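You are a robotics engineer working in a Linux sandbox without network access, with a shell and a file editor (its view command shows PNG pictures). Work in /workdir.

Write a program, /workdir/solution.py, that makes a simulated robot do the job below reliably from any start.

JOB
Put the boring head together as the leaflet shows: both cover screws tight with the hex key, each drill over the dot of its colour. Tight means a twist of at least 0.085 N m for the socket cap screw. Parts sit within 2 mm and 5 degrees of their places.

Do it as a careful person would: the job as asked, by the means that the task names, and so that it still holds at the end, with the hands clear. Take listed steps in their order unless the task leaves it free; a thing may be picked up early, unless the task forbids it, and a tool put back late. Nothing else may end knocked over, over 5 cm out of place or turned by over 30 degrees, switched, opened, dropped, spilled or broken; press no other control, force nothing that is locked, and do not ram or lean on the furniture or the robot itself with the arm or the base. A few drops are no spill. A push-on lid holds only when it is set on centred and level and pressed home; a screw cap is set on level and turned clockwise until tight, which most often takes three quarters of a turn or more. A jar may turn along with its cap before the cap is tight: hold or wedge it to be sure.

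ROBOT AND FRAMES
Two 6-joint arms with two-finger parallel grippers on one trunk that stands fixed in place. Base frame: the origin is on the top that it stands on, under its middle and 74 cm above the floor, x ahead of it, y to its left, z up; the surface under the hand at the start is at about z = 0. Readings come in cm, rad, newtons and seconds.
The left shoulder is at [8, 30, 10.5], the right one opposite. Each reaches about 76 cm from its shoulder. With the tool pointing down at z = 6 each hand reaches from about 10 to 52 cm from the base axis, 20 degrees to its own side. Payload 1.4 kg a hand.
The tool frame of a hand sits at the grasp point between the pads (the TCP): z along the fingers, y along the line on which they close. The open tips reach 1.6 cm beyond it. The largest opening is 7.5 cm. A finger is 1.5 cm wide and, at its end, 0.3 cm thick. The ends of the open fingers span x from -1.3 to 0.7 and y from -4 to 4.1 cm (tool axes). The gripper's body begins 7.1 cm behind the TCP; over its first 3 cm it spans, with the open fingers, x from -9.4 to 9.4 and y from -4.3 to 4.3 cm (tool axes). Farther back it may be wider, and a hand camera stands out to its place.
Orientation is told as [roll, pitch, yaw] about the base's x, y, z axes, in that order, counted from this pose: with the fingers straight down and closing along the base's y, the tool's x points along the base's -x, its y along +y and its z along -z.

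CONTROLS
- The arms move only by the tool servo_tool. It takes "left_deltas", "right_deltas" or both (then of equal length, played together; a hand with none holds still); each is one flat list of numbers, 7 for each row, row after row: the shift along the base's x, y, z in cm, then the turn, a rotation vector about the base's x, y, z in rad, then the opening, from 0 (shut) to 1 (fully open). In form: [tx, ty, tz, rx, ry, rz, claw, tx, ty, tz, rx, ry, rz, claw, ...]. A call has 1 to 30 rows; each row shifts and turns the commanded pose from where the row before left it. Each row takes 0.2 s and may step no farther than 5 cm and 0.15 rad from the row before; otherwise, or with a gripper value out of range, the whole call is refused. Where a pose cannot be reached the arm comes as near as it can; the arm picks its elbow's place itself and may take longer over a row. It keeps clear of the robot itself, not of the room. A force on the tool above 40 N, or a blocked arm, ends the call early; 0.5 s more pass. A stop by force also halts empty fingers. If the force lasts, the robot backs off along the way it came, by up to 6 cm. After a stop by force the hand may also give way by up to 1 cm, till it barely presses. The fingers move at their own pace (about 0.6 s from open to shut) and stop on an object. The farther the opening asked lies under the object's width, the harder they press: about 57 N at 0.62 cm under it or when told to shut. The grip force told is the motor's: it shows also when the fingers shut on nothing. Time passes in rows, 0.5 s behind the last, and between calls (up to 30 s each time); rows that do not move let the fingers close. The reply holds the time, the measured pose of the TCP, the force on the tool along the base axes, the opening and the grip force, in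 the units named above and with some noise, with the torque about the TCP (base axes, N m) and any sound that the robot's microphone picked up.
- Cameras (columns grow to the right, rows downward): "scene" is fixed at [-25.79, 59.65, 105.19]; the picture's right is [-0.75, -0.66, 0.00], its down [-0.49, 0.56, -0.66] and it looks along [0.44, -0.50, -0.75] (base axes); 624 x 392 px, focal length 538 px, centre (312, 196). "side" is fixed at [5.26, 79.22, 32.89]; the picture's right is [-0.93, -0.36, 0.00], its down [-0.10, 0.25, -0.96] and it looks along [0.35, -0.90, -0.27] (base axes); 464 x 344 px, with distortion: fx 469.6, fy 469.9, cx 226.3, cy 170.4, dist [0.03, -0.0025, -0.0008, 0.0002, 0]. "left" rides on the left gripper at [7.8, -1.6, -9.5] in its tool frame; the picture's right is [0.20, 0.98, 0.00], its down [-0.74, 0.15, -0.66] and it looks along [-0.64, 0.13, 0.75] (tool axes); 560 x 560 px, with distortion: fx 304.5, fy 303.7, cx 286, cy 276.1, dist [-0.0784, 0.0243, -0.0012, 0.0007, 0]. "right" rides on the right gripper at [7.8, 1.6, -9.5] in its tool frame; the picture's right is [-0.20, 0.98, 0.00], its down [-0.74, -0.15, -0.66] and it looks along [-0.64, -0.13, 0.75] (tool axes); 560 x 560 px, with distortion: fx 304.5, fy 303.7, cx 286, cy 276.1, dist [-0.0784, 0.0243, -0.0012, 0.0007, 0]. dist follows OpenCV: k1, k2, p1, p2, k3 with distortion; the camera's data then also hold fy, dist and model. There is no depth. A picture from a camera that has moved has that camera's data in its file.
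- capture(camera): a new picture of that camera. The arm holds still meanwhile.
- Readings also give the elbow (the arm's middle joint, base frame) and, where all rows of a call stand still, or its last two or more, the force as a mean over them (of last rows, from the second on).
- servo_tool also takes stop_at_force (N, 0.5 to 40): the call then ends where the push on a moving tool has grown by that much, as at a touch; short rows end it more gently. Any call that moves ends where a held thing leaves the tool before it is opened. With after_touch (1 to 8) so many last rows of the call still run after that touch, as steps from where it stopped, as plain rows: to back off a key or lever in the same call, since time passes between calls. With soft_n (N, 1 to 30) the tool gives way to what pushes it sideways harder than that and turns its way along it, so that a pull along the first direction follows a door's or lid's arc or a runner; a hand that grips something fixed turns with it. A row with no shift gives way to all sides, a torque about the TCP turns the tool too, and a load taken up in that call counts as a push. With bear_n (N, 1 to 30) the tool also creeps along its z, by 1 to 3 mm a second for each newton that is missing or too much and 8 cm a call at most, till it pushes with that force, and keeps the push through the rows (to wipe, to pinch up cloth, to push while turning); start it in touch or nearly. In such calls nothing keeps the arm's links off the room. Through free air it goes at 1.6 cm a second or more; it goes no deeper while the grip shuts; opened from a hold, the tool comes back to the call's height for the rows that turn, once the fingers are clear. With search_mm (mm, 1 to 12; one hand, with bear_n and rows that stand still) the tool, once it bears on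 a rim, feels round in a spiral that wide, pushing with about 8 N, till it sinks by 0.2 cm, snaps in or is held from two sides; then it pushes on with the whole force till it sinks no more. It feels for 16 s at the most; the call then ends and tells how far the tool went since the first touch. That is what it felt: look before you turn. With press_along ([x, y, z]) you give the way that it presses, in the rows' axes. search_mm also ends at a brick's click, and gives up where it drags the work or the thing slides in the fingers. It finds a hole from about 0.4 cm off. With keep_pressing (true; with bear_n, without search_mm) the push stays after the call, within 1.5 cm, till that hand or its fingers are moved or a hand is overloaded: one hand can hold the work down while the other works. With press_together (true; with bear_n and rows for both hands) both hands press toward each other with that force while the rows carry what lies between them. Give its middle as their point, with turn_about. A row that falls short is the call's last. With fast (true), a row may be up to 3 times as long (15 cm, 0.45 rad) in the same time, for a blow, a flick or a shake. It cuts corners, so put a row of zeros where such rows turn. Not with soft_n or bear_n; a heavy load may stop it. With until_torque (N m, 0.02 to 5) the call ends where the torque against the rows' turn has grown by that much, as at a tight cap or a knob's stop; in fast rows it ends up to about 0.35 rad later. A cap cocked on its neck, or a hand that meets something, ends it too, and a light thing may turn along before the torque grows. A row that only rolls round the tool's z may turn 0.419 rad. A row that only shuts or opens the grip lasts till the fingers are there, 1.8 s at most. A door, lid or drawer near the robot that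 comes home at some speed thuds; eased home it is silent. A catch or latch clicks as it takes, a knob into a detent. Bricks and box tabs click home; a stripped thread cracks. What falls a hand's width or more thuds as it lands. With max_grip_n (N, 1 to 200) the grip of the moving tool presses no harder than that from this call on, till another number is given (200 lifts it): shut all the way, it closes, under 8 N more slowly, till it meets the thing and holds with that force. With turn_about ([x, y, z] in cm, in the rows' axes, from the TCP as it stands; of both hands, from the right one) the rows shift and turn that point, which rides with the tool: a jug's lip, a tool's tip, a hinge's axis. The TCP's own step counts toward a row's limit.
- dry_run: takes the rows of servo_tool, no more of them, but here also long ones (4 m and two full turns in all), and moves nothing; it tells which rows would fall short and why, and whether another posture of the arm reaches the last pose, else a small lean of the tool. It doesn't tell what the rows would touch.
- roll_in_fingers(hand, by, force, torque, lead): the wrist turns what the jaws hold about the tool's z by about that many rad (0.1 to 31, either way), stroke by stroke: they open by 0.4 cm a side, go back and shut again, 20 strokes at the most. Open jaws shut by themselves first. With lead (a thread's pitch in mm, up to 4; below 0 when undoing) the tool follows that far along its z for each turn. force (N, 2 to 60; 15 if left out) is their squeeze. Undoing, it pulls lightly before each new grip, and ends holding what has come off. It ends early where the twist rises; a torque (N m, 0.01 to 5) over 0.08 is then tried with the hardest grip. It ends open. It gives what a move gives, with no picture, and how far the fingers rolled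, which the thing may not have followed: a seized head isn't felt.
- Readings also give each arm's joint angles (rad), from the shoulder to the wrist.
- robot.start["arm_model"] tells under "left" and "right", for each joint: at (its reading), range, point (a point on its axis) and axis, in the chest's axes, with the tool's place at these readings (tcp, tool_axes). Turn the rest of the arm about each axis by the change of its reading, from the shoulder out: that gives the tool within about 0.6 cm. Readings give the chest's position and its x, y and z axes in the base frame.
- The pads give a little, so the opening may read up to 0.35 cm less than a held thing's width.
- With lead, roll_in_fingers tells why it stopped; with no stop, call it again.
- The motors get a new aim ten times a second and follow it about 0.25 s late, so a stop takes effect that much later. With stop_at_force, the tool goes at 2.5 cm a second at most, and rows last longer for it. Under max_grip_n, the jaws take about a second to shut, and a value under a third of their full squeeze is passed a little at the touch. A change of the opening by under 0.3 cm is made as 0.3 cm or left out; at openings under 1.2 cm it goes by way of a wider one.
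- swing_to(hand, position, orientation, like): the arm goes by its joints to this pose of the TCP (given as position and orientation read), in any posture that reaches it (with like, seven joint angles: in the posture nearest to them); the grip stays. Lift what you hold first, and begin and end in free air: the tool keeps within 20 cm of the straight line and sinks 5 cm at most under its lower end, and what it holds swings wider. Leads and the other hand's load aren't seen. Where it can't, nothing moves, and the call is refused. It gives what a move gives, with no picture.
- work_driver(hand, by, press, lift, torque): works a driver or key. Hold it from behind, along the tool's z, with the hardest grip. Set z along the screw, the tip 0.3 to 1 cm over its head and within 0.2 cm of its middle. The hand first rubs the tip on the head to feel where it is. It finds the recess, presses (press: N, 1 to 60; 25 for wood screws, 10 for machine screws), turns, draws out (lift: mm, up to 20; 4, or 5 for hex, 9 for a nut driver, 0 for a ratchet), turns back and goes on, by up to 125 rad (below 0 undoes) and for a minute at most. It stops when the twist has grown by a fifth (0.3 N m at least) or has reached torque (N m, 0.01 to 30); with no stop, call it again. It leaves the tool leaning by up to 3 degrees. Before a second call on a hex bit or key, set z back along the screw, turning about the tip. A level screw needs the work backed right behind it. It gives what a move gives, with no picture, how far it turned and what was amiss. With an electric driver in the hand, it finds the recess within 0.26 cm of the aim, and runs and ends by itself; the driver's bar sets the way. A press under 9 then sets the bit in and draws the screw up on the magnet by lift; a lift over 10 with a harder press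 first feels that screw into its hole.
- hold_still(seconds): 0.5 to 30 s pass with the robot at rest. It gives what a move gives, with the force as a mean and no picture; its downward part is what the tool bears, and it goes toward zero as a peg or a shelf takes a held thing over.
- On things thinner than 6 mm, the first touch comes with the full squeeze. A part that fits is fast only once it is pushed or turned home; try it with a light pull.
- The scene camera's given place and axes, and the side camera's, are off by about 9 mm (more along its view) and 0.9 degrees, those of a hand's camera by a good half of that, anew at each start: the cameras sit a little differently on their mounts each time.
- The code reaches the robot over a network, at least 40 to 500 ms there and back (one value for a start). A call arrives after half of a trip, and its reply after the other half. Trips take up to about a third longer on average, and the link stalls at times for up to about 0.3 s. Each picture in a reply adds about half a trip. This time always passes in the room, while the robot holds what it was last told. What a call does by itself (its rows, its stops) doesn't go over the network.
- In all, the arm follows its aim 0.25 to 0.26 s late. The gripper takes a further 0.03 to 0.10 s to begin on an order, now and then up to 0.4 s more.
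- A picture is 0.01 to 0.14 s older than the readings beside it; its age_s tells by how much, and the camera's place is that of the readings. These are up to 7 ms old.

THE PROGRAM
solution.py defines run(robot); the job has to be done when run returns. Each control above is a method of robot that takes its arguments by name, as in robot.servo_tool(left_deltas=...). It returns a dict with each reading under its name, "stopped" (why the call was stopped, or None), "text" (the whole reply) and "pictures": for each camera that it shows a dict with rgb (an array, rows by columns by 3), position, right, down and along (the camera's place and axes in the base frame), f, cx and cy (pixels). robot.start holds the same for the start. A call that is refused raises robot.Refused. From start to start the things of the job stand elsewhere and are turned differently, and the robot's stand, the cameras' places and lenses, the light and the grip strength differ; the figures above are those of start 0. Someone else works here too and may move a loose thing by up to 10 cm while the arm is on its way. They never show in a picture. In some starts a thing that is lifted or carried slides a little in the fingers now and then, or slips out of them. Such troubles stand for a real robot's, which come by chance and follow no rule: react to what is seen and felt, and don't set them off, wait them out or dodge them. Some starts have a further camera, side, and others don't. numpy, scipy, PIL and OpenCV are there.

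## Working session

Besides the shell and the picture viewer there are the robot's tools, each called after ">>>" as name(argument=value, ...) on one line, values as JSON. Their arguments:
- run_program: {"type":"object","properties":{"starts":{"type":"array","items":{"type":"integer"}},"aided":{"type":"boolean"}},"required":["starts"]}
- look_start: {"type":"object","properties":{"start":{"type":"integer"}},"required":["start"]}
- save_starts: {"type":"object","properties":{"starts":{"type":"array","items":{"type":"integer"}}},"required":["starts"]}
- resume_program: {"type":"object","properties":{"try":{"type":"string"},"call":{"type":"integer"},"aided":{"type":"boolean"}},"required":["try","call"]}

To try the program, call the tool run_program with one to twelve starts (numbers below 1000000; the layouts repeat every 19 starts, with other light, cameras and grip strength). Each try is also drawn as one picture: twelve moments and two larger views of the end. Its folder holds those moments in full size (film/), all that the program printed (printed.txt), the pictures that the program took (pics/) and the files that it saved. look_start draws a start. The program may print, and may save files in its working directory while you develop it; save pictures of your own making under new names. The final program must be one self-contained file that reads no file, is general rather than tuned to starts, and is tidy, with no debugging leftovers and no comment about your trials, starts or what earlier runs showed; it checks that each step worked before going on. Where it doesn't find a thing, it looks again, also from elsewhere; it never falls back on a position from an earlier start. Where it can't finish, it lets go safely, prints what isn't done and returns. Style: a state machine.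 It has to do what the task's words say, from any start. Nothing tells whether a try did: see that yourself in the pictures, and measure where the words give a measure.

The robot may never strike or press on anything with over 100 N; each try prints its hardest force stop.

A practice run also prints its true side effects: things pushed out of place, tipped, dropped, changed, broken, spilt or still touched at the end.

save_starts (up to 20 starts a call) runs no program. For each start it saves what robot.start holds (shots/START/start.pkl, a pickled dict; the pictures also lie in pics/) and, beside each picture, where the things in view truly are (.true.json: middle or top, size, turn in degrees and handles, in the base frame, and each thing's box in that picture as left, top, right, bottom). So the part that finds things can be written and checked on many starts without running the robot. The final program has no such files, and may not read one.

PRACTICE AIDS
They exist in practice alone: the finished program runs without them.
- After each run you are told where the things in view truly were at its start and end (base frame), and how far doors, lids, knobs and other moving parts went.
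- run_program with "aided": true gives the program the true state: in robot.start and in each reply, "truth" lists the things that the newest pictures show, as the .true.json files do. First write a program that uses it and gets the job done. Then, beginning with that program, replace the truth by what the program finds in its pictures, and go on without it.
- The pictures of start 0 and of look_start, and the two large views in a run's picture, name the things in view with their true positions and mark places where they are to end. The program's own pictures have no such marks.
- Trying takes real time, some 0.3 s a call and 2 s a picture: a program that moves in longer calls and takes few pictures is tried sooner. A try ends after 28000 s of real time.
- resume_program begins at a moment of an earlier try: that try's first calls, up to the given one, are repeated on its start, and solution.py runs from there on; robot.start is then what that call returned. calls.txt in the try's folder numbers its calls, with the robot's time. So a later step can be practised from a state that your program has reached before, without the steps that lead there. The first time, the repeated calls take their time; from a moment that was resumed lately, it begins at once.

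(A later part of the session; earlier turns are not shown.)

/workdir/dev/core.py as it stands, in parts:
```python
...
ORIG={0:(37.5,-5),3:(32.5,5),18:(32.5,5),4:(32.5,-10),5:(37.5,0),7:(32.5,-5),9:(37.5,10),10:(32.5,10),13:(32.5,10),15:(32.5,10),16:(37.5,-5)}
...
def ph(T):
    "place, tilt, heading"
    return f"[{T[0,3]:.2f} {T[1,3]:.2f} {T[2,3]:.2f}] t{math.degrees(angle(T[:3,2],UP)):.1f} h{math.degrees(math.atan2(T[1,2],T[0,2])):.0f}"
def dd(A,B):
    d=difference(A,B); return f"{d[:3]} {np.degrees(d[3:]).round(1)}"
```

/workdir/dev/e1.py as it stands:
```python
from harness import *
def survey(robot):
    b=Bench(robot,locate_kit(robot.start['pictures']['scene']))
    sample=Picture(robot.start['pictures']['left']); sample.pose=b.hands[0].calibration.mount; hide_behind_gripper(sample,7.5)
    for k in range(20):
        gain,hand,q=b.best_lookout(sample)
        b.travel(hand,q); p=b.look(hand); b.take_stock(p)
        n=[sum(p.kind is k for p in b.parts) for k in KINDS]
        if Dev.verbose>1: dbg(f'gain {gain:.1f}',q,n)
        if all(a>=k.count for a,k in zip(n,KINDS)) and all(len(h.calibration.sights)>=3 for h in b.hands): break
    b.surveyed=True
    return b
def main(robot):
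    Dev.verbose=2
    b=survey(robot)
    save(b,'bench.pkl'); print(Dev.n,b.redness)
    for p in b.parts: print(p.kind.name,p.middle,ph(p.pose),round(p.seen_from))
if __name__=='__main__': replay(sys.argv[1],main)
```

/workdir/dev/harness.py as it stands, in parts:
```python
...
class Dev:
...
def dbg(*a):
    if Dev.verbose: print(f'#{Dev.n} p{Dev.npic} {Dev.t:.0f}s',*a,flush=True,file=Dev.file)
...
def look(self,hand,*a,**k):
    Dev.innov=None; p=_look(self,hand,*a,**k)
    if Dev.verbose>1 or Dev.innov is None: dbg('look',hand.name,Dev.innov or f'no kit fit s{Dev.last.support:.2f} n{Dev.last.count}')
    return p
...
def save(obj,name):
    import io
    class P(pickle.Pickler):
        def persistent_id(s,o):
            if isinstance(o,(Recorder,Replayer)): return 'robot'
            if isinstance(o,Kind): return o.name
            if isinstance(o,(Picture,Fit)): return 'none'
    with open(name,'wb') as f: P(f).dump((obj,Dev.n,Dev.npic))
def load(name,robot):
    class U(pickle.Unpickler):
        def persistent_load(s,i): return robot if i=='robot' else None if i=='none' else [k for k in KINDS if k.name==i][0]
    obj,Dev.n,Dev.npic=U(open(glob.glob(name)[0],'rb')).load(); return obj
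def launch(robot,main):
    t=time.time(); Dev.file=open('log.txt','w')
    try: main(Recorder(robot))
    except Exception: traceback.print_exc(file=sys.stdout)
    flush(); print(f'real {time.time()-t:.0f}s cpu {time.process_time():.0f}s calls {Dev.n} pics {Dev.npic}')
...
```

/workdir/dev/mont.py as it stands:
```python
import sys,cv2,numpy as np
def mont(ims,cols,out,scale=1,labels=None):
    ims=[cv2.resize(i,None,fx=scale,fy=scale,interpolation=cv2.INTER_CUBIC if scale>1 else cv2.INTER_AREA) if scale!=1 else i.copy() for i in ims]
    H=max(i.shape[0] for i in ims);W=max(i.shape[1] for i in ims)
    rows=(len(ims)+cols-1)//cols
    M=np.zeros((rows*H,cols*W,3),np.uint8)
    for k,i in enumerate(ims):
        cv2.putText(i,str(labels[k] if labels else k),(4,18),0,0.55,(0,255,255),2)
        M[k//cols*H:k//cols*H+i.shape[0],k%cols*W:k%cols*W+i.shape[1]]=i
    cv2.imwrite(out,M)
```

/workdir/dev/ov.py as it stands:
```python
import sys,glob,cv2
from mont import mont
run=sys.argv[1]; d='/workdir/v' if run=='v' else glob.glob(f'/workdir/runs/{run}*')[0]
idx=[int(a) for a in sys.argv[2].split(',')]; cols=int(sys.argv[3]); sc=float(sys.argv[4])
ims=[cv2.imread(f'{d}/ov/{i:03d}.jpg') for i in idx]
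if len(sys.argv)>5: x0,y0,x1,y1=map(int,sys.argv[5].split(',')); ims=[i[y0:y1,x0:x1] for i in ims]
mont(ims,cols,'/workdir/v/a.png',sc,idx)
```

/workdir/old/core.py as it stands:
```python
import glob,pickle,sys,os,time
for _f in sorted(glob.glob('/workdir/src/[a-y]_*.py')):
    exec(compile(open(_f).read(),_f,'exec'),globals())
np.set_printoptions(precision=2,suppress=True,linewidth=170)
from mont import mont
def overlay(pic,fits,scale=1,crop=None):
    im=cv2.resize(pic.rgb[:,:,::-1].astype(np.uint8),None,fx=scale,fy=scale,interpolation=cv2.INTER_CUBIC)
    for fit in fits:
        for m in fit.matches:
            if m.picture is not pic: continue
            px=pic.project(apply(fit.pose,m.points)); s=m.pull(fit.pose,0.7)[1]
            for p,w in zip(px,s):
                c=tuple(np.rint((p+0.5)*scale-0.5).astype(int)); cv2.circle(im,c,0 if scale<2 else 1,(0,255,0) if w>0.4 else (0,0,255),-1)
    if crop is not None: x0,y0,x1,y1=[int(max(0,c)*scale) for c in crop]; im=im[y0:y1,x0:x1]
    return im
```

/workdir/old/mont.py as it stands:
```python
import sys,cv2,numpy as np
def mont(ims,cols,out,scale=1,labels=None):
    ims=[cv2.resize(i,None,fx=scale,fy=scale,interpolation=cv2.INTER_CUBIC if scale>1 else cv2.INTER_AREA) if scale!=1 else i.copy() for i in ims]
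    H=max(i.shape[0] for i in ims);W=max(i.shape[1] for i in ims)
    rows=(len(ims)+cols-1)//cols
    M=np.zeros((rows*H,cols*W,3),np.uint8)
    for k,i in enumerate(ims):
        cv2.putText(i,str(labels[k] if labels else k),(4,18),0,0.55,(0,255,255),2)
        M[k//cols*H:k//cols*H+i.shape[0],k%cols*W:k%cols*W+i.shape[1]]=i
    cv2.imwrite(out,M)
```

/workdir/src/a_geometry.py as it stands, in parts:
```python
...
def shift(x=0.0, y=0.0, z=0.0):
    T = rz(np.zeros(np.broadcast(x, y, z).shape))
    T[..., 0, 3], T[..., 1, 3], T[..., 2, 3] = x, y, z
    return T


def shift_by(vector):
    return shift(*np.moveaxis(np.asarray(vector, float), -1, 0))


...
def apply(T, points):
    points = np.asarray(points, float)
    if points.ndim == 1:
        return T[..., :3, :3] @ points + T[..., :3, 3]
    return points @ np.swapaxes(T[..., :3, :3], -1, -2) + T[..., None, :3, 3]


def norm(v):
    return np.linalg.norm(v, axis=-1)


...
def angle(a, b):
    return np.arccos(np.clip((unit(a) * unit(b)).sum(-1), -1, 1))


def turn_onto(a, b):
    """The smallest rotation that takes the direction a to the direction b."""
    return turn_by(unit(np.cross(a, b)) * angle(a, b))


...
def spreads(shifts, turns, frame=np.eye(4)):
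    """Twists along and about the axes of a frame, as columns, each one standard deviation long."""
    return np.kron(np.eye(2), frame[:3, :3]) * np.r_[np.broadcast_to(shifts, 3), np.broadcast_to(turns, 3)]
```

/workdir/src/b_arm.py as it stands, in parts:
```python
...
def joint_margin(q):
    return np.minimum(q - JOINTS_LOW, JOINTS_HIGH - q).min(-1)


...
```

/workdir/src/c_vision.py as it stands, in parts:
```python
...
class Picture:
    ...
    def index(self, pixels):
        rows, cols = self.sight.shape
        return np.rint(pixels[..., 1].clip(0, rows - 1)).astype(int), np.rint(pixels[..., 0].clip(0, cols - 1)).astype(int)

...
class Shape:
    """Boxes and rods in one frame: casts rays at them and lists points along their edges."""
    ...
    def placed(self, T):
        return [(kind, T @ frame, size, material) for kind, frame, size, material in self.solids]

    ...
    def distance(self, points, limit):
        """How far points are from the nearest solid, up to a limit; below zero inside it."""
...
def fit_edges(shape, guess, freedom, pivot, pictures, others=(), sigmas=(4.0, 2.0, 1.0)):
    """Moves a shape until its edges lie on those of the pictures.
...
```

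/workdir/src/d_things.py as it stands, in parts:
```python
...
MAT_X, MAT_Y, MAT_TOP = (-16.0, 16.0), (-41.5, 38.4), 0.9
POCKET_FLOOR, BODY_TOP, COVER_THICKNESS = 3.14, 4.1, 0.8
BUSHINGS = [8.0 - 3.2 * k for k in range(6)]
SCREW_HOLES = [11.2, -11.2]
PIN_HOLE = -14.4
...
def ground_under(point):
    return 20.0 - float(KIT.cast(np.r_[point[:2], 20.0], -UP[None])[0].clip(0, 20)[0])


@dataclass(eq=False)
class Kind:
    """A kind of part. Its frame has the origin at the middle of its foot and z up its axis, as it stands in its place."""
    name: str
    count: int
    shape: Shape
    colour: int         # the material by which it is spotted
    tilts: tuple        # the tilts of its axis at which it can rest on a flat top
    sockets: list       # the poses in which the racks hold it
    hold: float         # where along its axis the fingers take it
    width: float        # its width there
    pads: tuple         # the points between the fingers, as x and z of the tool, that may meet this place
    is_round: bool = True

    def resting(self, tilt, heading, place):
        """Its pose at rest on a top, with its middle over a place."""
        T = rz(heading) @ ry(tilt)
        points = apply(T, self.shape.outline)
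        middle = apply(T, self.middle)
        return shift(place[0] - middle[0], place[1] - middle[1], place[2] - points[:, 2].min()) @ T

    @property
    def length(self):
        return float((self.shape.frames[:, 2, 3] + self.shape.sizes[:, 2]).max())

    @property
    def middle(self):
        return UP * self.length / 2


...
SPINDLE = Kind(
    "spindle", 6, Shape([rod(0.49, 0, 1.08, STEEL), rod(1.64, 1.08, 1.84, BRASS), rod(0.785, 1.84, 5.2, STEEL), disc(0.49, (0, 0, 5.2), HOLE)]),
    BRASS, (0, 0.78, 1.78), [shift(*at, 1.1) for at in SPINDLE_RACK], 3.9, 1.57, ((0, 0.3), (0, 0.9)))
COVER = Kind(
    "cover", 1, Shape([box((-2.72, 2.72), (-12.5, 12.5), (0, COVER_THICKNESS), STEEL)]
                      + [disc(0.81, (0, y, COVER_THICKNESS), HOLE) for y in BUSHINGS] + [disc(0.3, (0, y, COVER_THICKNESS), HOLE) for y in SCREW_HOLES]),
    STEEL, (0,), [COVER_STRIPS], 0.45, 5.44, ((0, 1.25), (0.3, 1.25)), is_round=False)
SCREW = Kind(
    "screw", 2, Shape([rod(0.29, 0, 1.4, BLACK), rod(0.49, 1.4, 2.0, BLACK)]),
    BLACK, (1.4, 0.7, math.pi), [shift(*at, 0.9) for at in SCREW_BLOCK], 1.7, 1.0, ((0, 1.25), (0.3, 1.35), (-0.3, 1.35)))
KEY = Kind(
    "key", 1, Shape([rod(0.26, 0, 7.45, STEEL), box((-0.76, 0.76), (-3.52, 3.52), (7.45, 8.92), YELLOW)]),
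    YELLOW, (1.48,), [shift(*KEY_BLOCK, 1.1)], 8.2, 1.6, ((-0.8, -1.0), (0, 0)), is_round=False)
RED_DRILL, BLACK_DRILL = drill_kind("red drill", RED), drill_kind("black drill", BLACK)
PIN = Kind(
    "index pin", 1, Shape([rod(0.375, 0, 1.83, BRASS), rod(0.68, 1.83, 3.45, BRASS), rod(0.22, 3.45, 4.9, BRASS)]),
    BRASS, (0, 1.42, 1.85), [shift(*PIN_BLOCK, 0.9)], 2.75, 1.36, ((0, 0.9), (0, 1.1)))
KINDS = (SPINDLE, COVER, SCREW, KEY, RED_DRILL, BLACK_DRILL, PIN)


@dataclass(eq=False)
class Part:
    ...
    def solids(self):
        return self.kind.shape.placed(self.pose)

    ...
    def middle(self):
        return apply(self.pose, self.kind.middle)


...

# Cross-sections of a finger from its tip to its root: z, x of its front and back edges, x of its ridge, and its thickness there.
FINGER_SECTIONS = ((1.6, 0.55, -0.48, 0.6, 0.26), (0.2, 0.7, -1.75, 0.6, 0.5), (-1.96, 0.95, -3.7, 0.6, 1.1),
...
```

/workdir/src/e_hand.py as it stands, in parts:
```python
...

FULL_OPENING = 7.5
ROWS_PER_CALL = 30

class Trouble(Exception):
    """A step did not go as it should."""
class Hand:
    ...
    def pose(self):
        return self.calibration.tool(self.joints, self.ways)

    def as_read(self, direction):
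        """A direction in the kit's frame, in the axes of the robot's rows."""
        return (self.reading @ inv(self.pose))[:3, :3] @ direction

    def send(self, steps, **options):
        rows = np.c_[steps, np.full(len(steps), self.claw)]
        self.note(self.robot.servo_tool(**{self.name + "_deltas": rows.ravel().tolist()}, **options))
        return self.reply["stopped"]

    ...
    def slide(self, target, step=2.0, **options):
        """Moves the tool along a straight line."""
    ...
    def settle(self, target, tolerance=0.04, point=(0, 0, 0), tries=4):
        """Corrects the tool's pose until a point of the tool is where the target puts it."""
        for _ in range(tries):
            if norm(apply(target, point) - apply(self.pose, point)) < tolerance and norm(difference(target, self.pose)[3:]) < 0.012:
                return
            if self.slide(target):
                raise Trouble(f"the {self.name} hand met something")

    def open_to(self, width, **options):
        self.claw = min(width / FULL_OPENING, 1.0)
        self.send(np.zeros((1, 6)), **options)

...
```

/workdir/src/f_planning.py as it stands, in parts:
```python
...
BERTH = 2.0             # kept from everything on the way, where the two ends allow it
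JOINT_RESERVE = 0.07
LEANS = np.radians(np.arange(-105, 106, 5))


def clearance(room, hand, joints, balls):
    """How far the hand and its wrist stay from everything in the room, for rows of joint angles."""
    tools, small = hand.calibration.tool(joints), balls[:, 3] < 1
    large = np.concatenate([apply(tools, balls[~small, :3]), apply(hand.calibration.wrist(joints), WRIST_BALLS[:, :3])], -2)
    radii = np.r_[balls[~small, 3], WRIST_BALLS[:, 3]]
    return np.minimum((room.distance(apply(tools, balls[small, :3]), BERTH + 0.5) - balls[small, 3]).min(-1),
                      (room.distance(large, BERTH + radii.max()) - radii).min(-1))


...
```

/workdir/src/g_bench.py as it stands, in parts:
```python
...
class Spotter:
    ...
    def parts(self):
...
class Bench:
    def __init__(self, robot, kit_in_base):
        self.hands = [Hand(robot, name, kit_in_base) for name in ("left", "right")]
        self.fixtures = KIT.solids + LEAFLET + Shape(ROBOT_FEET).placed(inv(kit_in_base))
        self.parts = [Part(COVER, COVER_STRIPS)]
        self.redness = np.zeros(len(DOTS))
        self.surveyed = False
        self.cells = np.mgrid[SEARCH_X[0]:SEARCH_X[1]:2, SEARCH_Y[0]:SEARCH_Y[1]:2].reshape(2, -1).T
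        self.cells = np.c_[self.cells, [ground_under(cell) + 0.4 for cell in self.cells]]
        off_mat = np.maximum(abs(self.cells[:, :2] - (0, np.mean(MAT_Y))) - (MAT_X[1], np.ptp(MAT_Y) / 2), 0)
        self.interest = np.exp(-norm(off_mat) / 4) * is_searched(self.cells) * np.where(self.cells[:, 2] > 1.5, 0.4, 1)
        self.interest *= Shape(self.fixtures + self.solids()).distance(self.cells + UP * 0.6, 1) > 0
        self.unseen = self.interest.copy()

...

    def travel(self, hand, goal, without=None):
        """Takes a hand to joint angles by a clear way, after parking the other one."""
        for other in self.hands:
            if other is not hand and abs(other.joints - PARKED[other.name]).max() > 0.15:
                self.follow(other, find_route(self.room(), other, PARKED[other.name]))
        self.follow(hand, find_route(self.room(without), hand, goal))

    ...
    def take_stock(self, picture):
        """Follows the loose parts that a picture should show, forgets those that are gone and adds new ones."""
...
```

```bash
cd /workdir; python - <<'E'
s=open('src/f_planning.py').read()
i=s.index('@dataclass(eq=False)\nclass Station')
s=s[:i]+'''def aligned(kind, T, like):
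    """The pose T of a part, spun about its axis to come as near as it can to the pose like."""
    if kind.is_round:
        return shift_by(T[:3, 3]) @ turn_onto(like[:3, 2], T[:3, 2]) @ shift_by(-like[:3, 3]) @ like
    return T if T[:3, 0] @ like[:3, 0] > 0 else T @ rz(math.pi)


def spins(kind, T):
    """A part's pose in each of the spins about its axis in which the fingers may hold it, closing along its y."""
    tilt = float(angle(T[:3, 2], UP))
    if kind.is_round:
        T = shift_by(T[:3, 3]) @ rz(math.atan2(T[1, 2], T[0, 2])) @ ry(tilt)
    return T @ rz(np.arange(0, 2 * math.pi, math.pi / 12 if kind.is_round and abs(math.sin(tilt)) < 0.3 else math.pi))


def holds_of(kind):
    """The poses in the tool frame in which a part can be held, with the tool leaning more or less off its axis."""
    return np.array([shift(x, 0, z) @ DOWN @ ry(lean) @ kind.grip for lean in LEANS for x, z in kind.pads])


def station_costs(room, hand, kind, poses, holds):
    """The cost of taking or leaving a part with each hold at each pose; infinite where the arm can't or the hand would touch."""
    tools = poses @ inv(holds)[:, None]
    joints = hand.calibration.joints(shift(z=np.linspace(0, kind.lift, 3))[:, None, None] @ tools)
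    margin = joint_margin(joints).min(0)
    balls = hand.balls(kind.opening)
    lowest = (apply(tools, balls[::5, :3])[..., 2] - balls[::5, 3]).min(-1)
    good = (margin > JOINT_RESERVE) & (tools[..., 2, 2] < -0.3) & (lowest > 0)
    costs = np.full(margin.shape, np.inf)
    if good.any():
        joints, room = joints[:, good], Shape(room.solids + kind.shape.placed(poses[0]))
        clear = clearance(room, hand, joints[0], balls, 0.6)
        clear[clear > 0] = np.minimum(clear[clear > 0], clearance(room, hand, joints[1:, clear > 0], balls, 0.6).min(0))
        cost = (5 * np.maximum(0.3 - margin[good], 0) + 3 * np.maximum(0.5 - clear, 0) + np.arccos(-tools[good][:, 2, 2]) ** 2
                + 0.3 * joints[0, :, 4] ** 2 + 0.1 * joints[0, :, 5] ** 2)
        costs[good] = np.where(clear > 0.02, cost, np.inf)
    return costs


@dataclass(eq=False)
class Carry:
    """One hand takes a part at one pose and leaves it at another, with the part's pose in the tool frame in between."""
    hand: Hand
    hold: np.ndarray
    take: np.ndarray
    put: np.ndarray
    cost: float


def plan_carries(room, hands, kind, start, goal, stopovers):
    """The cheapest chain of carries that takes a part from its start to a goal, by way of stopovers if that is better."""
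    holds = holds_of(kind)

    def station(T):
        poses = spins(kind, T)
        return poses, np.array([station_costs(room, hand, kind, poses, holds) for hand in hands])

    def carry(a, b):
        costs = a[1].min(2) + b[1].min(2)
        hand, hold = np.unravel_index(costs.argmin(), costs.shape)
        return Carry(hands[hand], holds[hold], a[0][a[1][hand, hold].argmin()], b[0][b[1][hand, hold].argmin()], costs.min() + CARRY_COST)

    def total(chain):
        return sum(link.cost for link in chain)

    first, last = station(start), station(goal)
    chains = [[carry(first, last)]]
    if total(chains[0]) > 2 * CARRY_COST + 1 and np.isfinite(first[1]).any():
        between = [station(T) for T in stopovers]
        inward, outward = [carry(first, s) for s in between], [carry(s, last) for s in between]
        chains += [list(pair) for pair in zip(inward, outward)]
        chains += [[to_a, carry(a, b), from_b] for a, to_a in zip(between, inward) if to_a.cost < math.inf
                   for b, from_b in zip(between, outward) if from_b.cost < math.inf]
    best = min(chains, key=total)
    return best if total(best) < math.inf else None


'''
s=s.replace('''def clearance(room, hand, joints, balls):
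    """How far the hand and its wrist stay from everything in the room, for rows of joint angles."""''','''def clearance(room, hand, joints, balls, limit=BERTH):
    """How far, up to a limit, the hand and its wrist stay from everything in the room, for rows of joint angles."""''')
s=s.replace("BERTH + 0.5) - balls","limit + 0.5) - balls").replace("room.distance(large, BERTH + radii.max())","room.distance(large, limit + radii.max())")
s=s.replace("LEANS = np.radians(np.arange(-105, 106, 5))","LEANS = np.radians(np.arange(-105, 106, 7.5))\nCARRY_COST = 2.5")
open('src/f_planning.py','w').write(s)

s=open('src/d_things.py').read()
s=s.replace('''    is_round: bool = True

''','''    lift: float = 3.6   # how far straight up from a place the hand begins and ends
    is_round: bool = True

    @property
    def grip(self):
        """Its frame, seen from the place where the fingers take it."""
        return (rz(math.pi / 2) if self is COVER or self is KEY else np.eye(4)) @ shift(z=-self.hold)

    @property
    def opening(self):
        return min(self.width + 1.2, FULL_OPENING)

''')
s=s.replace('''# Cross-sections of a finger''','''FULL_OPENING = 7.5
# Cross-sections of a finger''')
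open('src/d_things.py','w').write(s)
s=open('src/e_hand.py').read()
s=s.replace("FULL_OPENING = 7.5\n","")
open('src/e_hand.py','w').write(s)
E
cat > dev/plan0.py <<'E'
from harness import *
import json
NAMES={'geared spindle':SPINDLE,'socket cap screw':SCREW,'red dowel drill':RED_DRILL,'black dowel drill':BLACK_DRILL,'brass index pin':PIN,'yellow t-handle hex key':KEY,'gear cover plate':COVER}
def truth_parts(things,org):
    out=[]
    for t in things:
        k=NAMES.get(t['name'])
        if k is None: continue
        c=np.array(t['centre'])-(*org,0)
        if k is COVER: T=shift(*c)@rz(math.radians(t['yaw']+90))@shift(z=-0.4)
        elif k is KEY: T=shift(*c)@rz(math.radians(t['yaw']+90))@shift(z=-4.5)
        else: T=shift(*c)@rz(math.radians(t['yaw']))@ry(math.radians(t['tilt']))@shift(z=-k.length/2)
        out.append(Part(k,T))
    return out
def layout(n):
    s=pickle.load(open(f'/workdir/shots/{n}/start.pkl','rb'))
    class R: start=s
    org=ORIG.get(n%19,(37.5,5)); b=Bench(R,shift(*org)); b.surveyed=True; things={}
    for f in glob.glob(f'/workdir/shots/{n}/pics/*.true.json'):
        for t in json.load(open(f))['things']: things[(t['name'],tuple(t['centre']))]=t
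    b.parts=truth_parts(things.values(),org)
    if not any(p.kind is KEY for p in b.parts): b.parts.append(Part(KEY,KEY.sockets[0]))
    for p in b.parts:
        if p.kind is SCREW and angle(p.pose[:3,2],UP)>1: p.pose=SCREW.resting(1.428,math.atan2(p.pose[1,2],p.pose[0,2]),(*p.middle[:2],ground_under(p.middle)))
    return b
def desc(chain):
    if chain is None: return 'NONE'
    return ' > '.join(f"{c.hand.name[0]} lean{math.degrees(math.atan2(c.hold[0,2],-c.hold[2,2])):.0f} c{c.cost-CARRY_COST:.1f}"+(f" @{ph(c.put)}" if c is not chain[-1] else '') for c in chain)
if __name__=='__main__':
  for n in map(int,sys.argv[1:]):
    b=layout(n); print('LAYOUT',n,ORIG.get(n,(37.5,5))); t=time.time()
    for place in PLACES:
        kind,goal=place
        cands=sorted([p for p in b.parts if p.kind is kind and not p.seated],key=lambda p:norm(p.middle-goal[:3,3]))
        for p in cands:
            ch=plan_carries(b.room(p),b.hands,kind,p.pose,goal,b.stopovers(p))
            if ch is None or len(ch)>1 or sum(c.cost for c in ch)>CARRY_COST+2: print('  ',kind.name,ph(p.pose),'->',goal[1,3],desc(ch))
            if ch: p.pose=goal; p.seated=True; break
    print(f'  {time.time()-t:.0f}s')
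E
python - <<'E'
s=open('/workdir/src/g_bench.py').read()
s=s.replace('''    def travel(self''','''    def stopovers(self, part):
        """Poses at which a part can be set down for a while: in free sockets, and on free spots of the mat."""
        kind, others = part.kind, Shape(self.solids(part))
        yield from (T for T in kind.sockets if others.distance(T[:3, 3] + UP * 1.5, 1) > 0.9)
        spots = np.mgrid[MAT_X[0] + 3:0, MAT_Y[0] + 3:MAT_Y[1] - 3, 2:3].reshape(3, -1).T
        things = Shape([solid for solid in self.room(part).solids if solid[2].max() < 30])
        space = things.distance(spots, 6) - (0 if kind.is_round else 3)
        for y in (-16, -8, 0, 8, 16):
            best = (np.minimum(space, 4.5) - 0.15 * abs(spots[:, 1] - y - self.midway)).argmax()
            if space[best] > 2.5:
                for tilt in kind.stopover_tilts:
                    for heading in np.arange(0, 2 * math.pi, math.pi / 4) if tilt else (0,):
                        yield kind.resting(tilt, heading, (*spots[best, :2], MAT_TOP))

    def travel(self''')
s=s.replace('''        self.redness = np''','''        self.midway = inv(kit_in_base)[1, 3]    # the y between the two arms
        self.redness = np''')
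open('/workdir/src/g_bench.py','w').write(s)
s=open('/workdir/src/d_things.py').read()
s=s.replace('''    @property
    def opening(self):''','''    @property
    def stopover_tilts(self):
        return self.tilts[:1] if self is SCREW else self.tilts[:2]

    @property
    def opening(self):''')
s=s.replace('''KINDS = (SPINDLE, COVER, SCREW, KEY, RED_DRILL, BLACK_DRILL, PIN)
''','''KINDS = (SPINDLE, COVER, SCREW, KEY, RED_DRILL, BLACK_DRILL, PIN)
PLACES = ([(SPINDLE, shift(0, y, 2.06)) for y in BUSHINGS[::-1]] + [(COVER, shift(z=BODY_TOP))] + [(SCREW, shift(0, y, BODY_TOP)) for y in SCREW_HOLES]
          + [((RED_DRILL, BLACK_DRILL)[k % 2], shift(0, y, 4.85)) for k, y in enumerate(BUSHINGS)] + [(PIN, shift(0, PIN_HOLE, 2.27))])
''')
open('/workdir/src/d_things.py','w').write(s)
E
cd dev; python plan0.py 1 0 9
```

```text
LAYOUT 1 (37.5, 5)
   screw [-12.68 27.32 1.20] t81.8 h137 -> 11.2 l lean-45 c3.4
   screw [-4.03 -18.61 1.20] t81.8 h125 -> -11.2 l lean38 c3.3
   index pin [13.50 -23.60 0.95] t0.0 h0 -> -14.4 NONE
  2s
LAYOUT 0 (37.5, -5)
   index pin [13.80 -28.50 0.95] t0.0 h0 -> -14.4 NONE
  2s
LAYOUT 9 (37.5, 10)
   screw [-9.77 15.35 1.20] t81.8 h-74 -> 11.2 l lean-82 c1.4 @[-13.00 12.49 1.19] t80.2 h-90 > l lean-60 c2.6
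   screw [-7.84 -2.12 1.20] t81.8 h32 -> -11.2 l lean83 c1.7 @[-12.30 -13.20 1.19] t80.2 h135 > r lean-60 c2.7
  4s
```

```bash
cd /workdir/dev; python plan0.py 2 3 4 5 6 7 8 10 11 12 13 14 15 16 17 18 | cut -c1-170
```

```text
LAYOUT 2 (37.5, 5)
   screw [-13.33 23.31 1.20] t81.8 h88 -> 11.2 l lean-52 c3.4
   screw [10.82 -21.20 1.20] t81.8 h-6 -> -11.2 NONE
  3s
LAYOUT 3 (32.5, 5)
   screw [-13.38 -2.00 1.20] t81.8 h54 -> 11.2 l lean45 c3.8
   screw [-13.13 -3.38 1.20] t81.8 h-141 -> -11.2 r lean38 c3.5
  4s
LAYOUT 4 (32.5, -10)
   screw [-7.14 6.93 1.20] t81.8 h-70 -> 11.2 r lean75 c1.5 @[-12.30 18.20 1.19] t80.2 h-135 > l lean-60 c2.6
   screw [-7.92 22.78 1.20] t81.8 h133 -> -11.2 l lean83 c1.2 @[-12.01 25.50 1.19] t80.2 h180 > r lean-60 c3.0
  5s
LAYOUT 5 (37.5, 0)
   screw [-9.29 -1.13 1.20] t81.8 h-145 -> 11.2 r lean45 c3.5
   screw [-2.05 -18.25 1.20] t81.8 h-131 -> -11.2 NONE
  4s
LAYOUT 6 (37.5, 5)
   screw [-6.31 -11.57 1.20] t81.8 h-178 -> 11.2 l lean30 c3.4
   screw [-0.25 -19.81 1.20] t81.8 h-163 -> -11.2 NONE
  3s
LAYOUT 7 (32.5, -5)
   screw [9.38 -20.63 1.20] t81.8 h-51 -> 11.2 r lean98 c3.7 @[-12.30 -13.20 1.19] t80.2 h135 > r lean-60 c2.8
  4s
LAYOUT 8 (37.5, 5)
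  2s
LAYOUT 10 (32.5, 10)
   screw [-6.30 32.90 1.20] t81.8 h114 -> 11.2 l lean-52 c3.4
  3s
LAYOUT 11 (37.5, 5)
   screw [-13.40 25.88 1.20] t81.8 h155 -> 11.2 l lean45 c3.6
   screw [-5.73 -10.38 1.20] t81.8 h-141 -> -11.2 r lean30 c3.4
  4s
LAYOUT 12 (37.5, 5)
  2s
LAYOUT 13 (32.5, 10)
   spindle [2.34 42.55 1.84] t102.0 h22 -> 8.0 l lean-105 c2.4 @[-14.29 -11.21 1.29] t44.7 h-45 > l lean-52 c0.9
   screw [-13.14 9.98 1.20] t81.8 h-82 -> 11.2 l lean-75 c1.4 @[-13.00 12.49 1.19] t80.2 h-90 > l lean-60 c2.7
   screw [11.11 -19.90 1.20] t81.8 h-37 -> -11.2 NONE
   index pin [14.00 -24.40 0.95] t0.0 h0 -> -14.4 NONE
  6s
LAYOUT 14 (37.5, 5)
   screw [-12.01 18.45 1.20] t81.8 h177 -> 11.2 l lean45 c3.6
   screw [-6.66 -22.72 1.20] t81.8 h148 -> -11.2 l lean30 c3.4
  4s
LAYOUT 15 (32.5, 10)
   screw [-16.55 -2.69 0.29] t81.8 h163 -> 11.2 r lean-52 c4.0
   screw [5.89 -15.49 1.20] t81.8 h95 -> -11.2 l lean68 c1.7 @[-12.30 -19.20 1.19] t80.2 h135 > r lean-60 c2.6
  5s
LAYOUT 16 (37.5, -5)
   screw [-12.59 1.52 1.20] t81.8 h128 -> 11.2 l lean38 c3.3
   screw [-6.55 -20.58 1.20] t81.8 h-124 -> -11.2 r lean-52 c3.9
  4s
LAYOUT 17 (37.5, 5)
  2s
LAYOUT 18 (32.5, 5)
  2s
```

```bash
cd /workdir; cat > src/h_carrying.py <<'E'
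# ---------------------------------------------------------------------------
# Taking a part up and setting it down
# ---------------------------------------------------------------------------

def find_held(bench, hand, picture):
    """Refits the held part to a picture. Tells whether it is still between the fingers."""
    kind, tool = hand.held.kind, picture.pose @ inv(hand.calibration.mount)
    guess, others = tool @ hand.held.pose, bench.fixtures + bench.solids()
    for slip, sigmas in ((1, (4, 2, 1)), (4, (12, 6, 3, 1.5, 1))):
        freedom = spreads((0.1 * slip, 0.04, 0.1 * slip), (0.012, 0.04 * slip, 0.012), tool)
        fit = fit_edges(kind.shape, guess, freedom, apply(guess, UP * kind.hold), [picture], others, sigmas)
        if fit.support > 0.55:
            hand.held.pose = inv(tool) @ fit.pose
            return True
    return False


def look_at_held(bench, hand):
    picture = bench.look(hand)
    if not find_held(bench, hand, picture):
        raise Trouble(f"the {hand.held.kind.name} is not as it should be in the {hand.name} hand")


def take_up(bench, part, carry):
    hand, kind = carry.hand, part.kind

    def grasp(height):
        return shift(z=height) @ aligned(kind, part.pose, carry.take) @ inv(carry.hold)

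    def check():
        before = part.pose
        part.seen_from = math.inf
        bench.take_stock(bench.look(hand))
        if part not in bench.parts or norm(part.pose[:3, 3] - before[:3, 3]) > 1.0:
            raise Trouble(f"the {kind.name} is not where it was")

    hand.open_to(kind.opening)
    bench.travel(hand, hand.calibration.joints(grasp(kind.lift)))
    check()
    hand.settle(grasp(kind.lift), 0.15)
    hand.settle(grasp(0.4), 0.15)
    check()
    hand.settle(grasp(0), 0.06)
    hand.open_to(0)
    if not -0.4 < hand.width - kind.width < 0.25:
        hand.open_to(kind.opening)
        hand.slide(grasp(kind.lift))
        raise Trouble(f"the fingers closed to {hand.width:.2f} cm on the {kind.name}")
    hold = inv(hand.pose) @ aligned(kind, part.pose, carry.take)
    hand.held = Part(kind, shift(y=-apply(hold, UP * kind.hold)[1]) @ hold)
    bench.parts.remove(part)
    hand.slide(shift(z=kind.lift) @ hand.pose)


def bring_over(bench, hand, T, height):
    """Brings the held part to a height straight over a pose."""
    def tool(z):
        return shift(z=z) @ T @ inv(hand.held.pose)

    look_at_held(bench, hand)
    bench.travel(hand, hand.calibration.joints(tool(hand.held.kind.lift)))
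    look_at_held(bench, hand)
    hand.settle(tool(hand.held.kind.lift), 0.15)
    hand.settle(tool(height), 0.08, hand.held.pose[:3, 3])
    look_at_held(bench, hand)
    hand.settle(tool(height), 0.04, hand.held.pose[:3, 3])


def let_go(bench, hand):
    """Opens the fingers, withdraws and looks at the part that was left."""
    part = Part(hand.held.kind, hand.pose @ hand.held.pose)
    hand.held = None
    hand.open_to(part.kind.opening)
    bench.parts.append(part)
    hand.slide(shift(z=part.kind.lift) @ hand.pose)
    bench.take_stock(bench.look(hand))
    return part


E
cat > dev/e2.py <<'E'
from harness import *
from e1 import survey
def rd(h):
    r=h.reply; return f"F{np.array(r[h.name+'_wrist_force'])} T{np.array(r[h.name+'_torque'])} w{h.width:.2f} g{r[h.name+'_grip_force']}"
def held(h): return ph(h.pose@h.held.pose)
def say(h):
    dbg('   text:',' | '.join(l for l in h.reply['text'].split('\n') if not l.startswith(('left_','right_','time_s','chest')))[:400])
_fh=core.find_held
def fh(b,h,p):
    old=h.held.pose; ok=_fh(b,h,p); dbg('held',ok,f's{Dev.last.support:.2f} n{Dev.last.count}',dd(h.held.pose@shift(z=h.held.kind.hold),old@shift(z=h.held.kind.hold)),held(h)); return ok
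core.find_held=fh
def prune(b):
    b.parts=[p for p in b.parts if not (p.kind is BLACK_DRILL and angle(p.pose[:3,2],UP)>0.5) and not (p.kind is SCREW and 6<p.middle[0]<15 and abs(p.middle[1])<13.5)]
def main(robot):
    Dev.verbose=1
    b=survey(robot); prune(b); Dev.verbose=2
    save(b,'s0.pkl'); dbg([(p.kind.name,p.middle) for p in b.parts])
    for n,(kind,goal) in enumerate(PLACES[:6]):
        part=min([p for p in b.parts if p.kind is kind and not p.seated],key=lambda p:norm(p.middle-goal[:3,3]))
        c=plan_carries(b.room(part),b.hands,kind,part.pose,goal,b.stopovers(part))[0]; h=c.hand
        dbg('CARRY',h.name,ph(part.pose),ph(c.hold),c.cost)
        take_up(b,part,c); dbg('taken',rd(h))
        bring_over(b,h,c.put,1.08+0.35); dbg('over',held(h),rd(h))
        h.send(np.zeros((5,6)),bear_n=10,search_mm=3,press_along=h.as_read(-UP).tolist()); dbg('pressed',held(h),rd(h)); say(h)
        look_at_held(b,h)
        p=let_go(b,h); dbg('left',ph(p.pose),p in b.parts); p.seated=True; prune(b)
        save(b,f's{n+1}.pkl')
E
cat > solution.py <<'E'
import sys; sys.path.insert(0,'/workdir/dev')
from e2 import *
def run(robot): launch(robot,main)
E
```

```text
(no output)
```

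>>> run_program(starts=[1], aided=true)

```text
start 1: the program ran to its end; ended at 89 s after 47 calls; force stops 0; side effects: none; picture: runs/008_start1/film.png
truly, at the start (base frame, cm): geared spindle middle [49.2, 26.2, 3.5], turned 23.0 degrees; red dowel drill middle [39.5, -18.0, 4.1], turned -90.0 degrees; geared spindle middle [49.0, 34.8, 3.5], turned -94.0 degrees; black dowel drill middle [39.5, -22.4, 4.1], turned -90.0 degrees; geared spindle middle [43.6, 32.2, 3.5], turned 45.0 degrees; red dowel drill middle [34.5, -26.8, 4.1], turned -90.0 degrees; geared spindle middle [25.4, 25.1, 3.5], turned -30.0 degrees; black dowel drill middle [34.5, -18.0, 4.1], turned -90.0 degrees; geared spindle middle [41.2, 40.4, 3.5], turned -74.0 degrees; red dowel drill middle [39.5, -26.8, 4.1], turned -90.0 degrees; geared spindle middle [21.7, 1.5, 3.5], turned 57.0 degrees; black dowel drill middle [34.5, -22.4, 4.1], turned -90.0 degrees; gear cover plate middle [48.3, 5.0, 2.2], turned -89.0 degrees; brass index pin middle [51.0, -18.6, 3.4], turned -84.0 degrees; socket cap screw middle [24.1, 33.0, 1.3], turned 137.0 degrees; socket cap screw middle [32.9, -12.8, 1.3], turned 125.0 degrees
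truly, at the end (base frame, cm): geared spindle middle [49.2, 26.2, 3.5], turned 23.0 degrees; red dowel drill middle [39.5, -18.0, 4.1], turned -90.0 degrees; geared spindle middle [49.0, 34.8, 3.5], turned -94.0 degrees; black dowel drill middle [39.5, -22.4, 4.1], turned -90.0 degrees; geared spindle middle [43.6, 32.2, 3.5], turned 45.0 degrees; red dowel drill middle [34.5, -26.8, 4.1], turned -90.0 degrees; geared spindle middle [25.4, 25.1, 3.5], turned -30.0 degrees; black dowel drill middle [34.5, -18.0, 4.1], turned -90.0 degrees; geared spindle middle [41.2, 40.4, 3.5], turned -74.0 degrees; red dowel drill middle [39.5, -26.8, 4.1], turned -90.0 degrees; geared spindle middle [32.0, -2.1, 2.4], turned 93.0 degrees; black dowel drill middle [34.5, -22.4, 4.1], turned -90.0 degrees; gear cover plate middle [48.3, 5.0, 2.2], turned -89.0 degrees; brass index pin middle [51.0, -18.6, 3.4], turned -84.0 degrees; socket cap screw middle [24.1, 33.0, 1.3], turned 137.0 degrees; socket cap screw middle [32.9, -12.8, 1.3], turned 125.0 degrees
Traceback (most recent call last):
  File "/workdir/dev/harness.py", line 79, in launch
    try: main(Recorder(robot))
         ~~~~^^^^^^^^^^^^^^^^^
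  File "/workdir/dev/e2.py", line 23, in main
    bring_over(b,h,c.put,1.08+0.35); dbg('over',held(h),rd(h))
    ~~~~~~~~~~^^^^^^^^^^^^^^^^^^^^^
  File "/workdir/src/h_carrying.py", line 61, in bring_over
    bench.travel(hand, hand.calibration.joints(tool(hand.held.kind.lift)))
    ~~~~~~~~~~~~^^^^^^^^^^^^^^^^^^^^^^^^^^^^^^^^^^^^^^^^^^^^^^^^^^^^^^^^^^
  File "/workdir/src/g_bench.py", line 193, in travel
    self.follow(hand, find_route(self.room(without), hand, goal))
    ~~~~~~~~~~~^^^^^^^^^^^^^^^^^^^^^^^^^^^^^^^^^^^^^^^^^^^^^^^^^^
  File "/workdir/src/g_bench.py", line 201, in follow
    raise Trouble(f"the {hand.name} hand met something on its way")
core.Trouble: the left hand met something on its way
real 138s cpu 15s calls 47 pics 17
```

```bash
cd /workdir; cut -c1-260 runs/008_start1/log.txt; tail -12 runs/008_start1/calls.txt | cut -c1-200; cd dev; python ov.py 008 15,16,17 3 0.5
```

```text
#35 p14 75s [('cover', array([10.86, -0.05,  2.16])), ('spindle', array([ 3.72, 35.38,  3.44])), ('spindle', array([ 6.18, 27.22,  3.39])), ('spindle', array([11.58, 29.82,  3.38])), ('red drill', array([ -2.99, -31.78,   4.11])), ('red drill', array([  1.94, 
#35 p14 75s CARRY left [-15.79 -3.48 0.85] t0.8 h-75 [1.01 0.00 4.67] t165.0 h180 2.660364988352489
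#39 p15 81s look left [-0.01  0.09  0.01] [-0.1  0.1  0.1] s0.81 n1374
#42 p16 83s look left [-0.03 -0.04  0.05] [0.1 0.  0. ] s0.81 n991
#45 p16 87s taken F[ 0.8 -0.2 -3.9] T[-0.04 -0.03  0.03] w1.52 g53.7
#46 p17 87s look left [-0.07  0.   -0.03] [ 0.1  0.1 -0.1] s0.82 n1389
#46 p17 87s held True s0.62 n144 [-0.02  0.01  0.04] [ 0.   0.5 -0. ] [-15.87 -3.37 4.17] t2.1 h-51
#47 p17 89s   !! servo_tool stopped in row 5 (left hand): the held thing left the tool; the commanded pose is now the measured one []
36 77.7 s servo_tool
37 79.5 s servo_tool
38 80.6 s servo_tool
39 80.9 s capture
40 82.2 s servo_tool
41 83.3 s servo_tool
42 83.5 s capture
43 84.7 s servo_tool
44 85.7 s servo_tool
45 86.8 s servo_tool
46 87.0 s capture
47 89.4 s servo_tool
```

View /workdir/v/a.png

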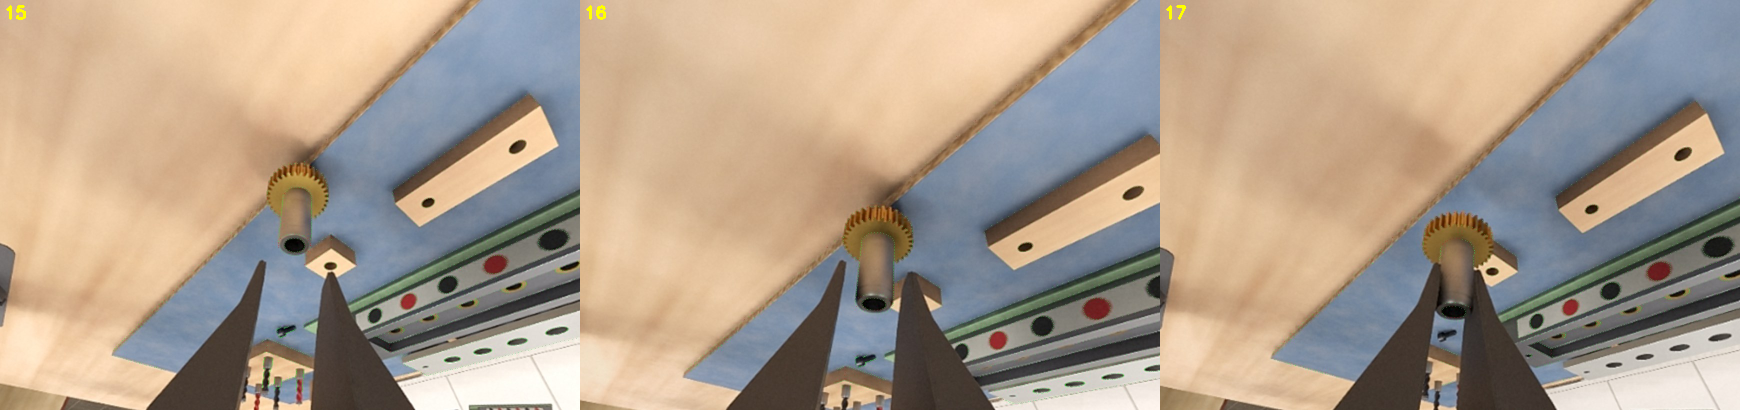

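>>> run_program(starts=[2,3], aided=true)

```text
start 2: the program ran to its end; ended at 120 s after 66 calls; force stops 0; side effects: none; picture: runs/009_start2/film.png
truly, at the start (base frame, cm): geared spindle middle [45.8, 36.6, 3.5], turned -171.0 degrees; red dowel drill middle [39.5, -18.0, 4.1], turned -90.0 degrees; geared spindle middle [46.4, 20.8, 3.5], turned 102.0 degrees; black dowel drill middle [39.5, -22.4, 4.1], turned -90.0 degrees; geared spindle middle [52.2, 29.6, 3.5], turned 167.0 degrees; red dowel drill middle [34.5, -26.8, 4.1], turned -90.0 degrees; geared spindle middle [38.9, 41.6, 3.5], turned 27.0 degrees; black dowel drill middle [34.5, -18.0, 4.1], turned -90.0 degrees; geared spindle middle [22.1, 2.7, 3.5], turned -29.0 degrees; red dowel drill middle [39.5, -26.8, 4.1], turned -90.0 degrees; geared spindle middle [26.3, 16.2, 3.5], turned -18.0 degrees; black dowel drill middle [34.5, -22.4, 4.1], turned -90.0 degrees; gear cover plate middle [48.3, 5.0, 2.2], turned -89.0 degrees; brass index pin middle [26.4, 20.4, 3.4], turned -5.0 degrees; socket cap screw middle [49.3, -16.3, 1.3], turned -6.0 degrees; socket cap screw middle [24.2, 29.3, 1.3], turned 88.0 degrees
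truly, at the end (base frame, cm): geared spindle middle [45.8, 36.6, 3.5], turned -171.0 degrees; red dowel drill middle [39.5, -18.0, 4.1], turned -90.0 degrees; geared spindle middle [46.4, 20.8, 3.5], turned 102.0 degrees; black dowel drill middle [39.5, -22.4, 4.1], turned -90.0 degrees; geared spindle middle [52.2, 29.6, 3.5], turned 167.0 degrees; red dowel drill middle [34.5, -26.8, 4.1], turned -90.0 degrees; geared spindle middle [38.9, 41.6, 3.5], turned 27.0 degrees; black dowel drill middle [34.5, -18.0, 4.1], turned -90.0 degrees; geared spindle middle [37.5, -3.0, 4.7], turned -64.0 degrees; red dowel drill middle [39.5, -26.8, 4.1], turned -90.0 degrees; geared spindle middle [29.0, 13.4, 3.5], turned -9.0 degrees; black dowel drill middle [34.5, -22.4, 4.1], turned -90.0 degrees; gear cover plate middle [48.3, 5.0, 2.2], turned -89.0 degrees; brass index pin middle [26.4, 20.4, 3.4], turned -5.0 degrees; socket cap screw middle [49.3, -16.3, 1.3], turned -6.0 degrees; socket cap screw middle [24.2, 29.3, 1.3], turned 88.0 degrees
Traceback (most recent call last):
  File "/workdir/dev/harness.py", line 79, in launch
    try: main(Recorder(robot))
         ~~~~^^^^^^^^^^^^^^^^^
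  File "/workdir/dev/e2.py", line 23, in main
    bring_over(b,h,c.put,1.08+0.35); dbg('over',held(h),rd(h))
    ~~~~~~~~~~^^^^^^^^^^^^^^^^^^^^^
  File "/workdir/src/h_carrying.py", line 61, in bring_over
    bench.travel(hand, hand.calibration.joints(tool(hand.held.kind.lift)))
    ~~~~~~~~~~~~^^^^^^^^^^^^^^^^^^^^^^^^^^^^^^^^^^^^^^^^^^^^^^^^^^^^^^^^^^
  File "/workdir/src/g_bench.py", line 193, in travel
    self.follow(hand, find_route(self.room(without), hand, goal))
    ~~~~~~~~~~~^^^^^^^^^^^^^^^^^^^^^^^^^^^^^^^^^^^^^^^^^^^^^^^^^^
  File "/workdir/src/g_bench.py", line 201, in follow
    raise Trouble(f"the {hand.name} hand met something on its way")
core.Trouble: the left hand met something on its way
real 186s cpu 15s calls 66 pics 18

start 3: the program ran to its end; ended at 288 s after 180 calls; force stops 0; side effects: head spindle is still touched; picture: runs/009_start3/film.png
truly, at the start (base frame, cm): geared spindle middle [40.6, 22.2, 3.5], turned -77.0 degrees; red dowel drill middle [34.5, -18.0, 4.1], turned -90.0 degrees; geared spindle middle [44.8, 36.0, 3.5], turned -28.0 degrees; black dowel drill middle [34.5, -22.4, 4.1], turned -90.0 degrees; geared spindle middle [39.9, 29.7, 3.5], turned -78.0 degrees; red dowel drill middle [29.5, -26.8, 4.1], turned -90.0 degrees; geared spindle middle [21.6, 14.2, 3.5], turned 78.0 degrees; black dowel drill middle [29.5, -18.0, 4.1], turned -90.0 degrees; geared spindle middle [18.2, 21.3, 3.5], turned 65.0 degrees; red dowel drill middle [34.5, -26.8, 4.1], turned -90.0 degrees; geared spindle middle [16.6, 32.3, 3.5], turned 171.0 degrees; black dowel drill middle [29.5, -22.4, 4.1], turned -90.0 degrees; gear cover plate middle [43.3, 5.0, 2.2], turned -89.0 degrees; brass index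 pin middle [17.6, 13.8, 3.4], turned 12.0 degrees; socket cap screw middle [18.6, 1.0, 1.3], turned -141.0 degrees; socket cap screw middle [19.7, 3.8, 1.3], turned 54.0 degrees
truly, at the end (base frame, cm): geared spindle middle [31.9, 1.0, 5.2], turned -135.0 degrees; red dowel drill middle [34.5, -18.0, 4.1], turned -90.0 degrees; geared spindle middle [44.8, 36.0, 3.5], turned -28.0 degrees; black dowel drill middle [34.5, -22.4, 4.1], turned -90.0 degrees; geared spindle middle [32.5, 6.6, 4.7], turned -121.0 degrees; red dowel drill middle [29.5, -26.8, 4.1], turned -90.0 degrees; geared spindle middle [32.5, -3.0, 4.7], turned 52.0 degrees; black dowel drill middle [29.5, -18.0, 4.1], turned -90.0 degrees; geared spindle middle [31.5, 3.7, 5.2], turned 38.0 degrees; red dowel drill middle [34.5, -26.8, 4.1], turned -90.0 degrees; geared spindle middle [16.8, 32.3, 6.9], turned 171.0 degrees; black dowel drill middle [29.5, -22.4, 4.1], turned -90.0 degrees; gear cover plate middle [43.3, 5.0, 2.2], turned -89.0 degrees; brass index pin middle [17.6, 13.8, 3.4], turned 12.0 degrees; socket cap screw middle [18.7, 1.0, 1.3], turned -141.0 degrees; socket cap screw middle [19.7, 3.8, 1.3], turned 54.0 degrees
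Traceback (most recent call last):
  File "/workdir/dev/harness.py", line 79, in launch
    try: main(Recorder(robot))
         ~~~~^^^^^^^^^^^^^^^^^
  File "/workdir/dev/e2.py", line 23, in main
    bring_over(b,h,c.put,1.08+0.35); dbg('over',held(h),rd(h))
    ~~~~~~~~~~^^^^^^^^^^^^^^^^^^^^^
  File "/workdir/src/h_carrying.py", line 60, in bring_over
    look_at_held(bench, hand)
    ~~~~~~~~~~~~^^^^^^^^^^^^^
  File "/workdir/src/h_carrying.py", line 21, in look_at_held
    raise Trouble(f"the {hand.held.kind.name} is not as it should be in the {hand.name} hand")
core.Trouble: the spindle is not as it should be in the left hand
real 574s cpu 30s calls 180 pics 46
```

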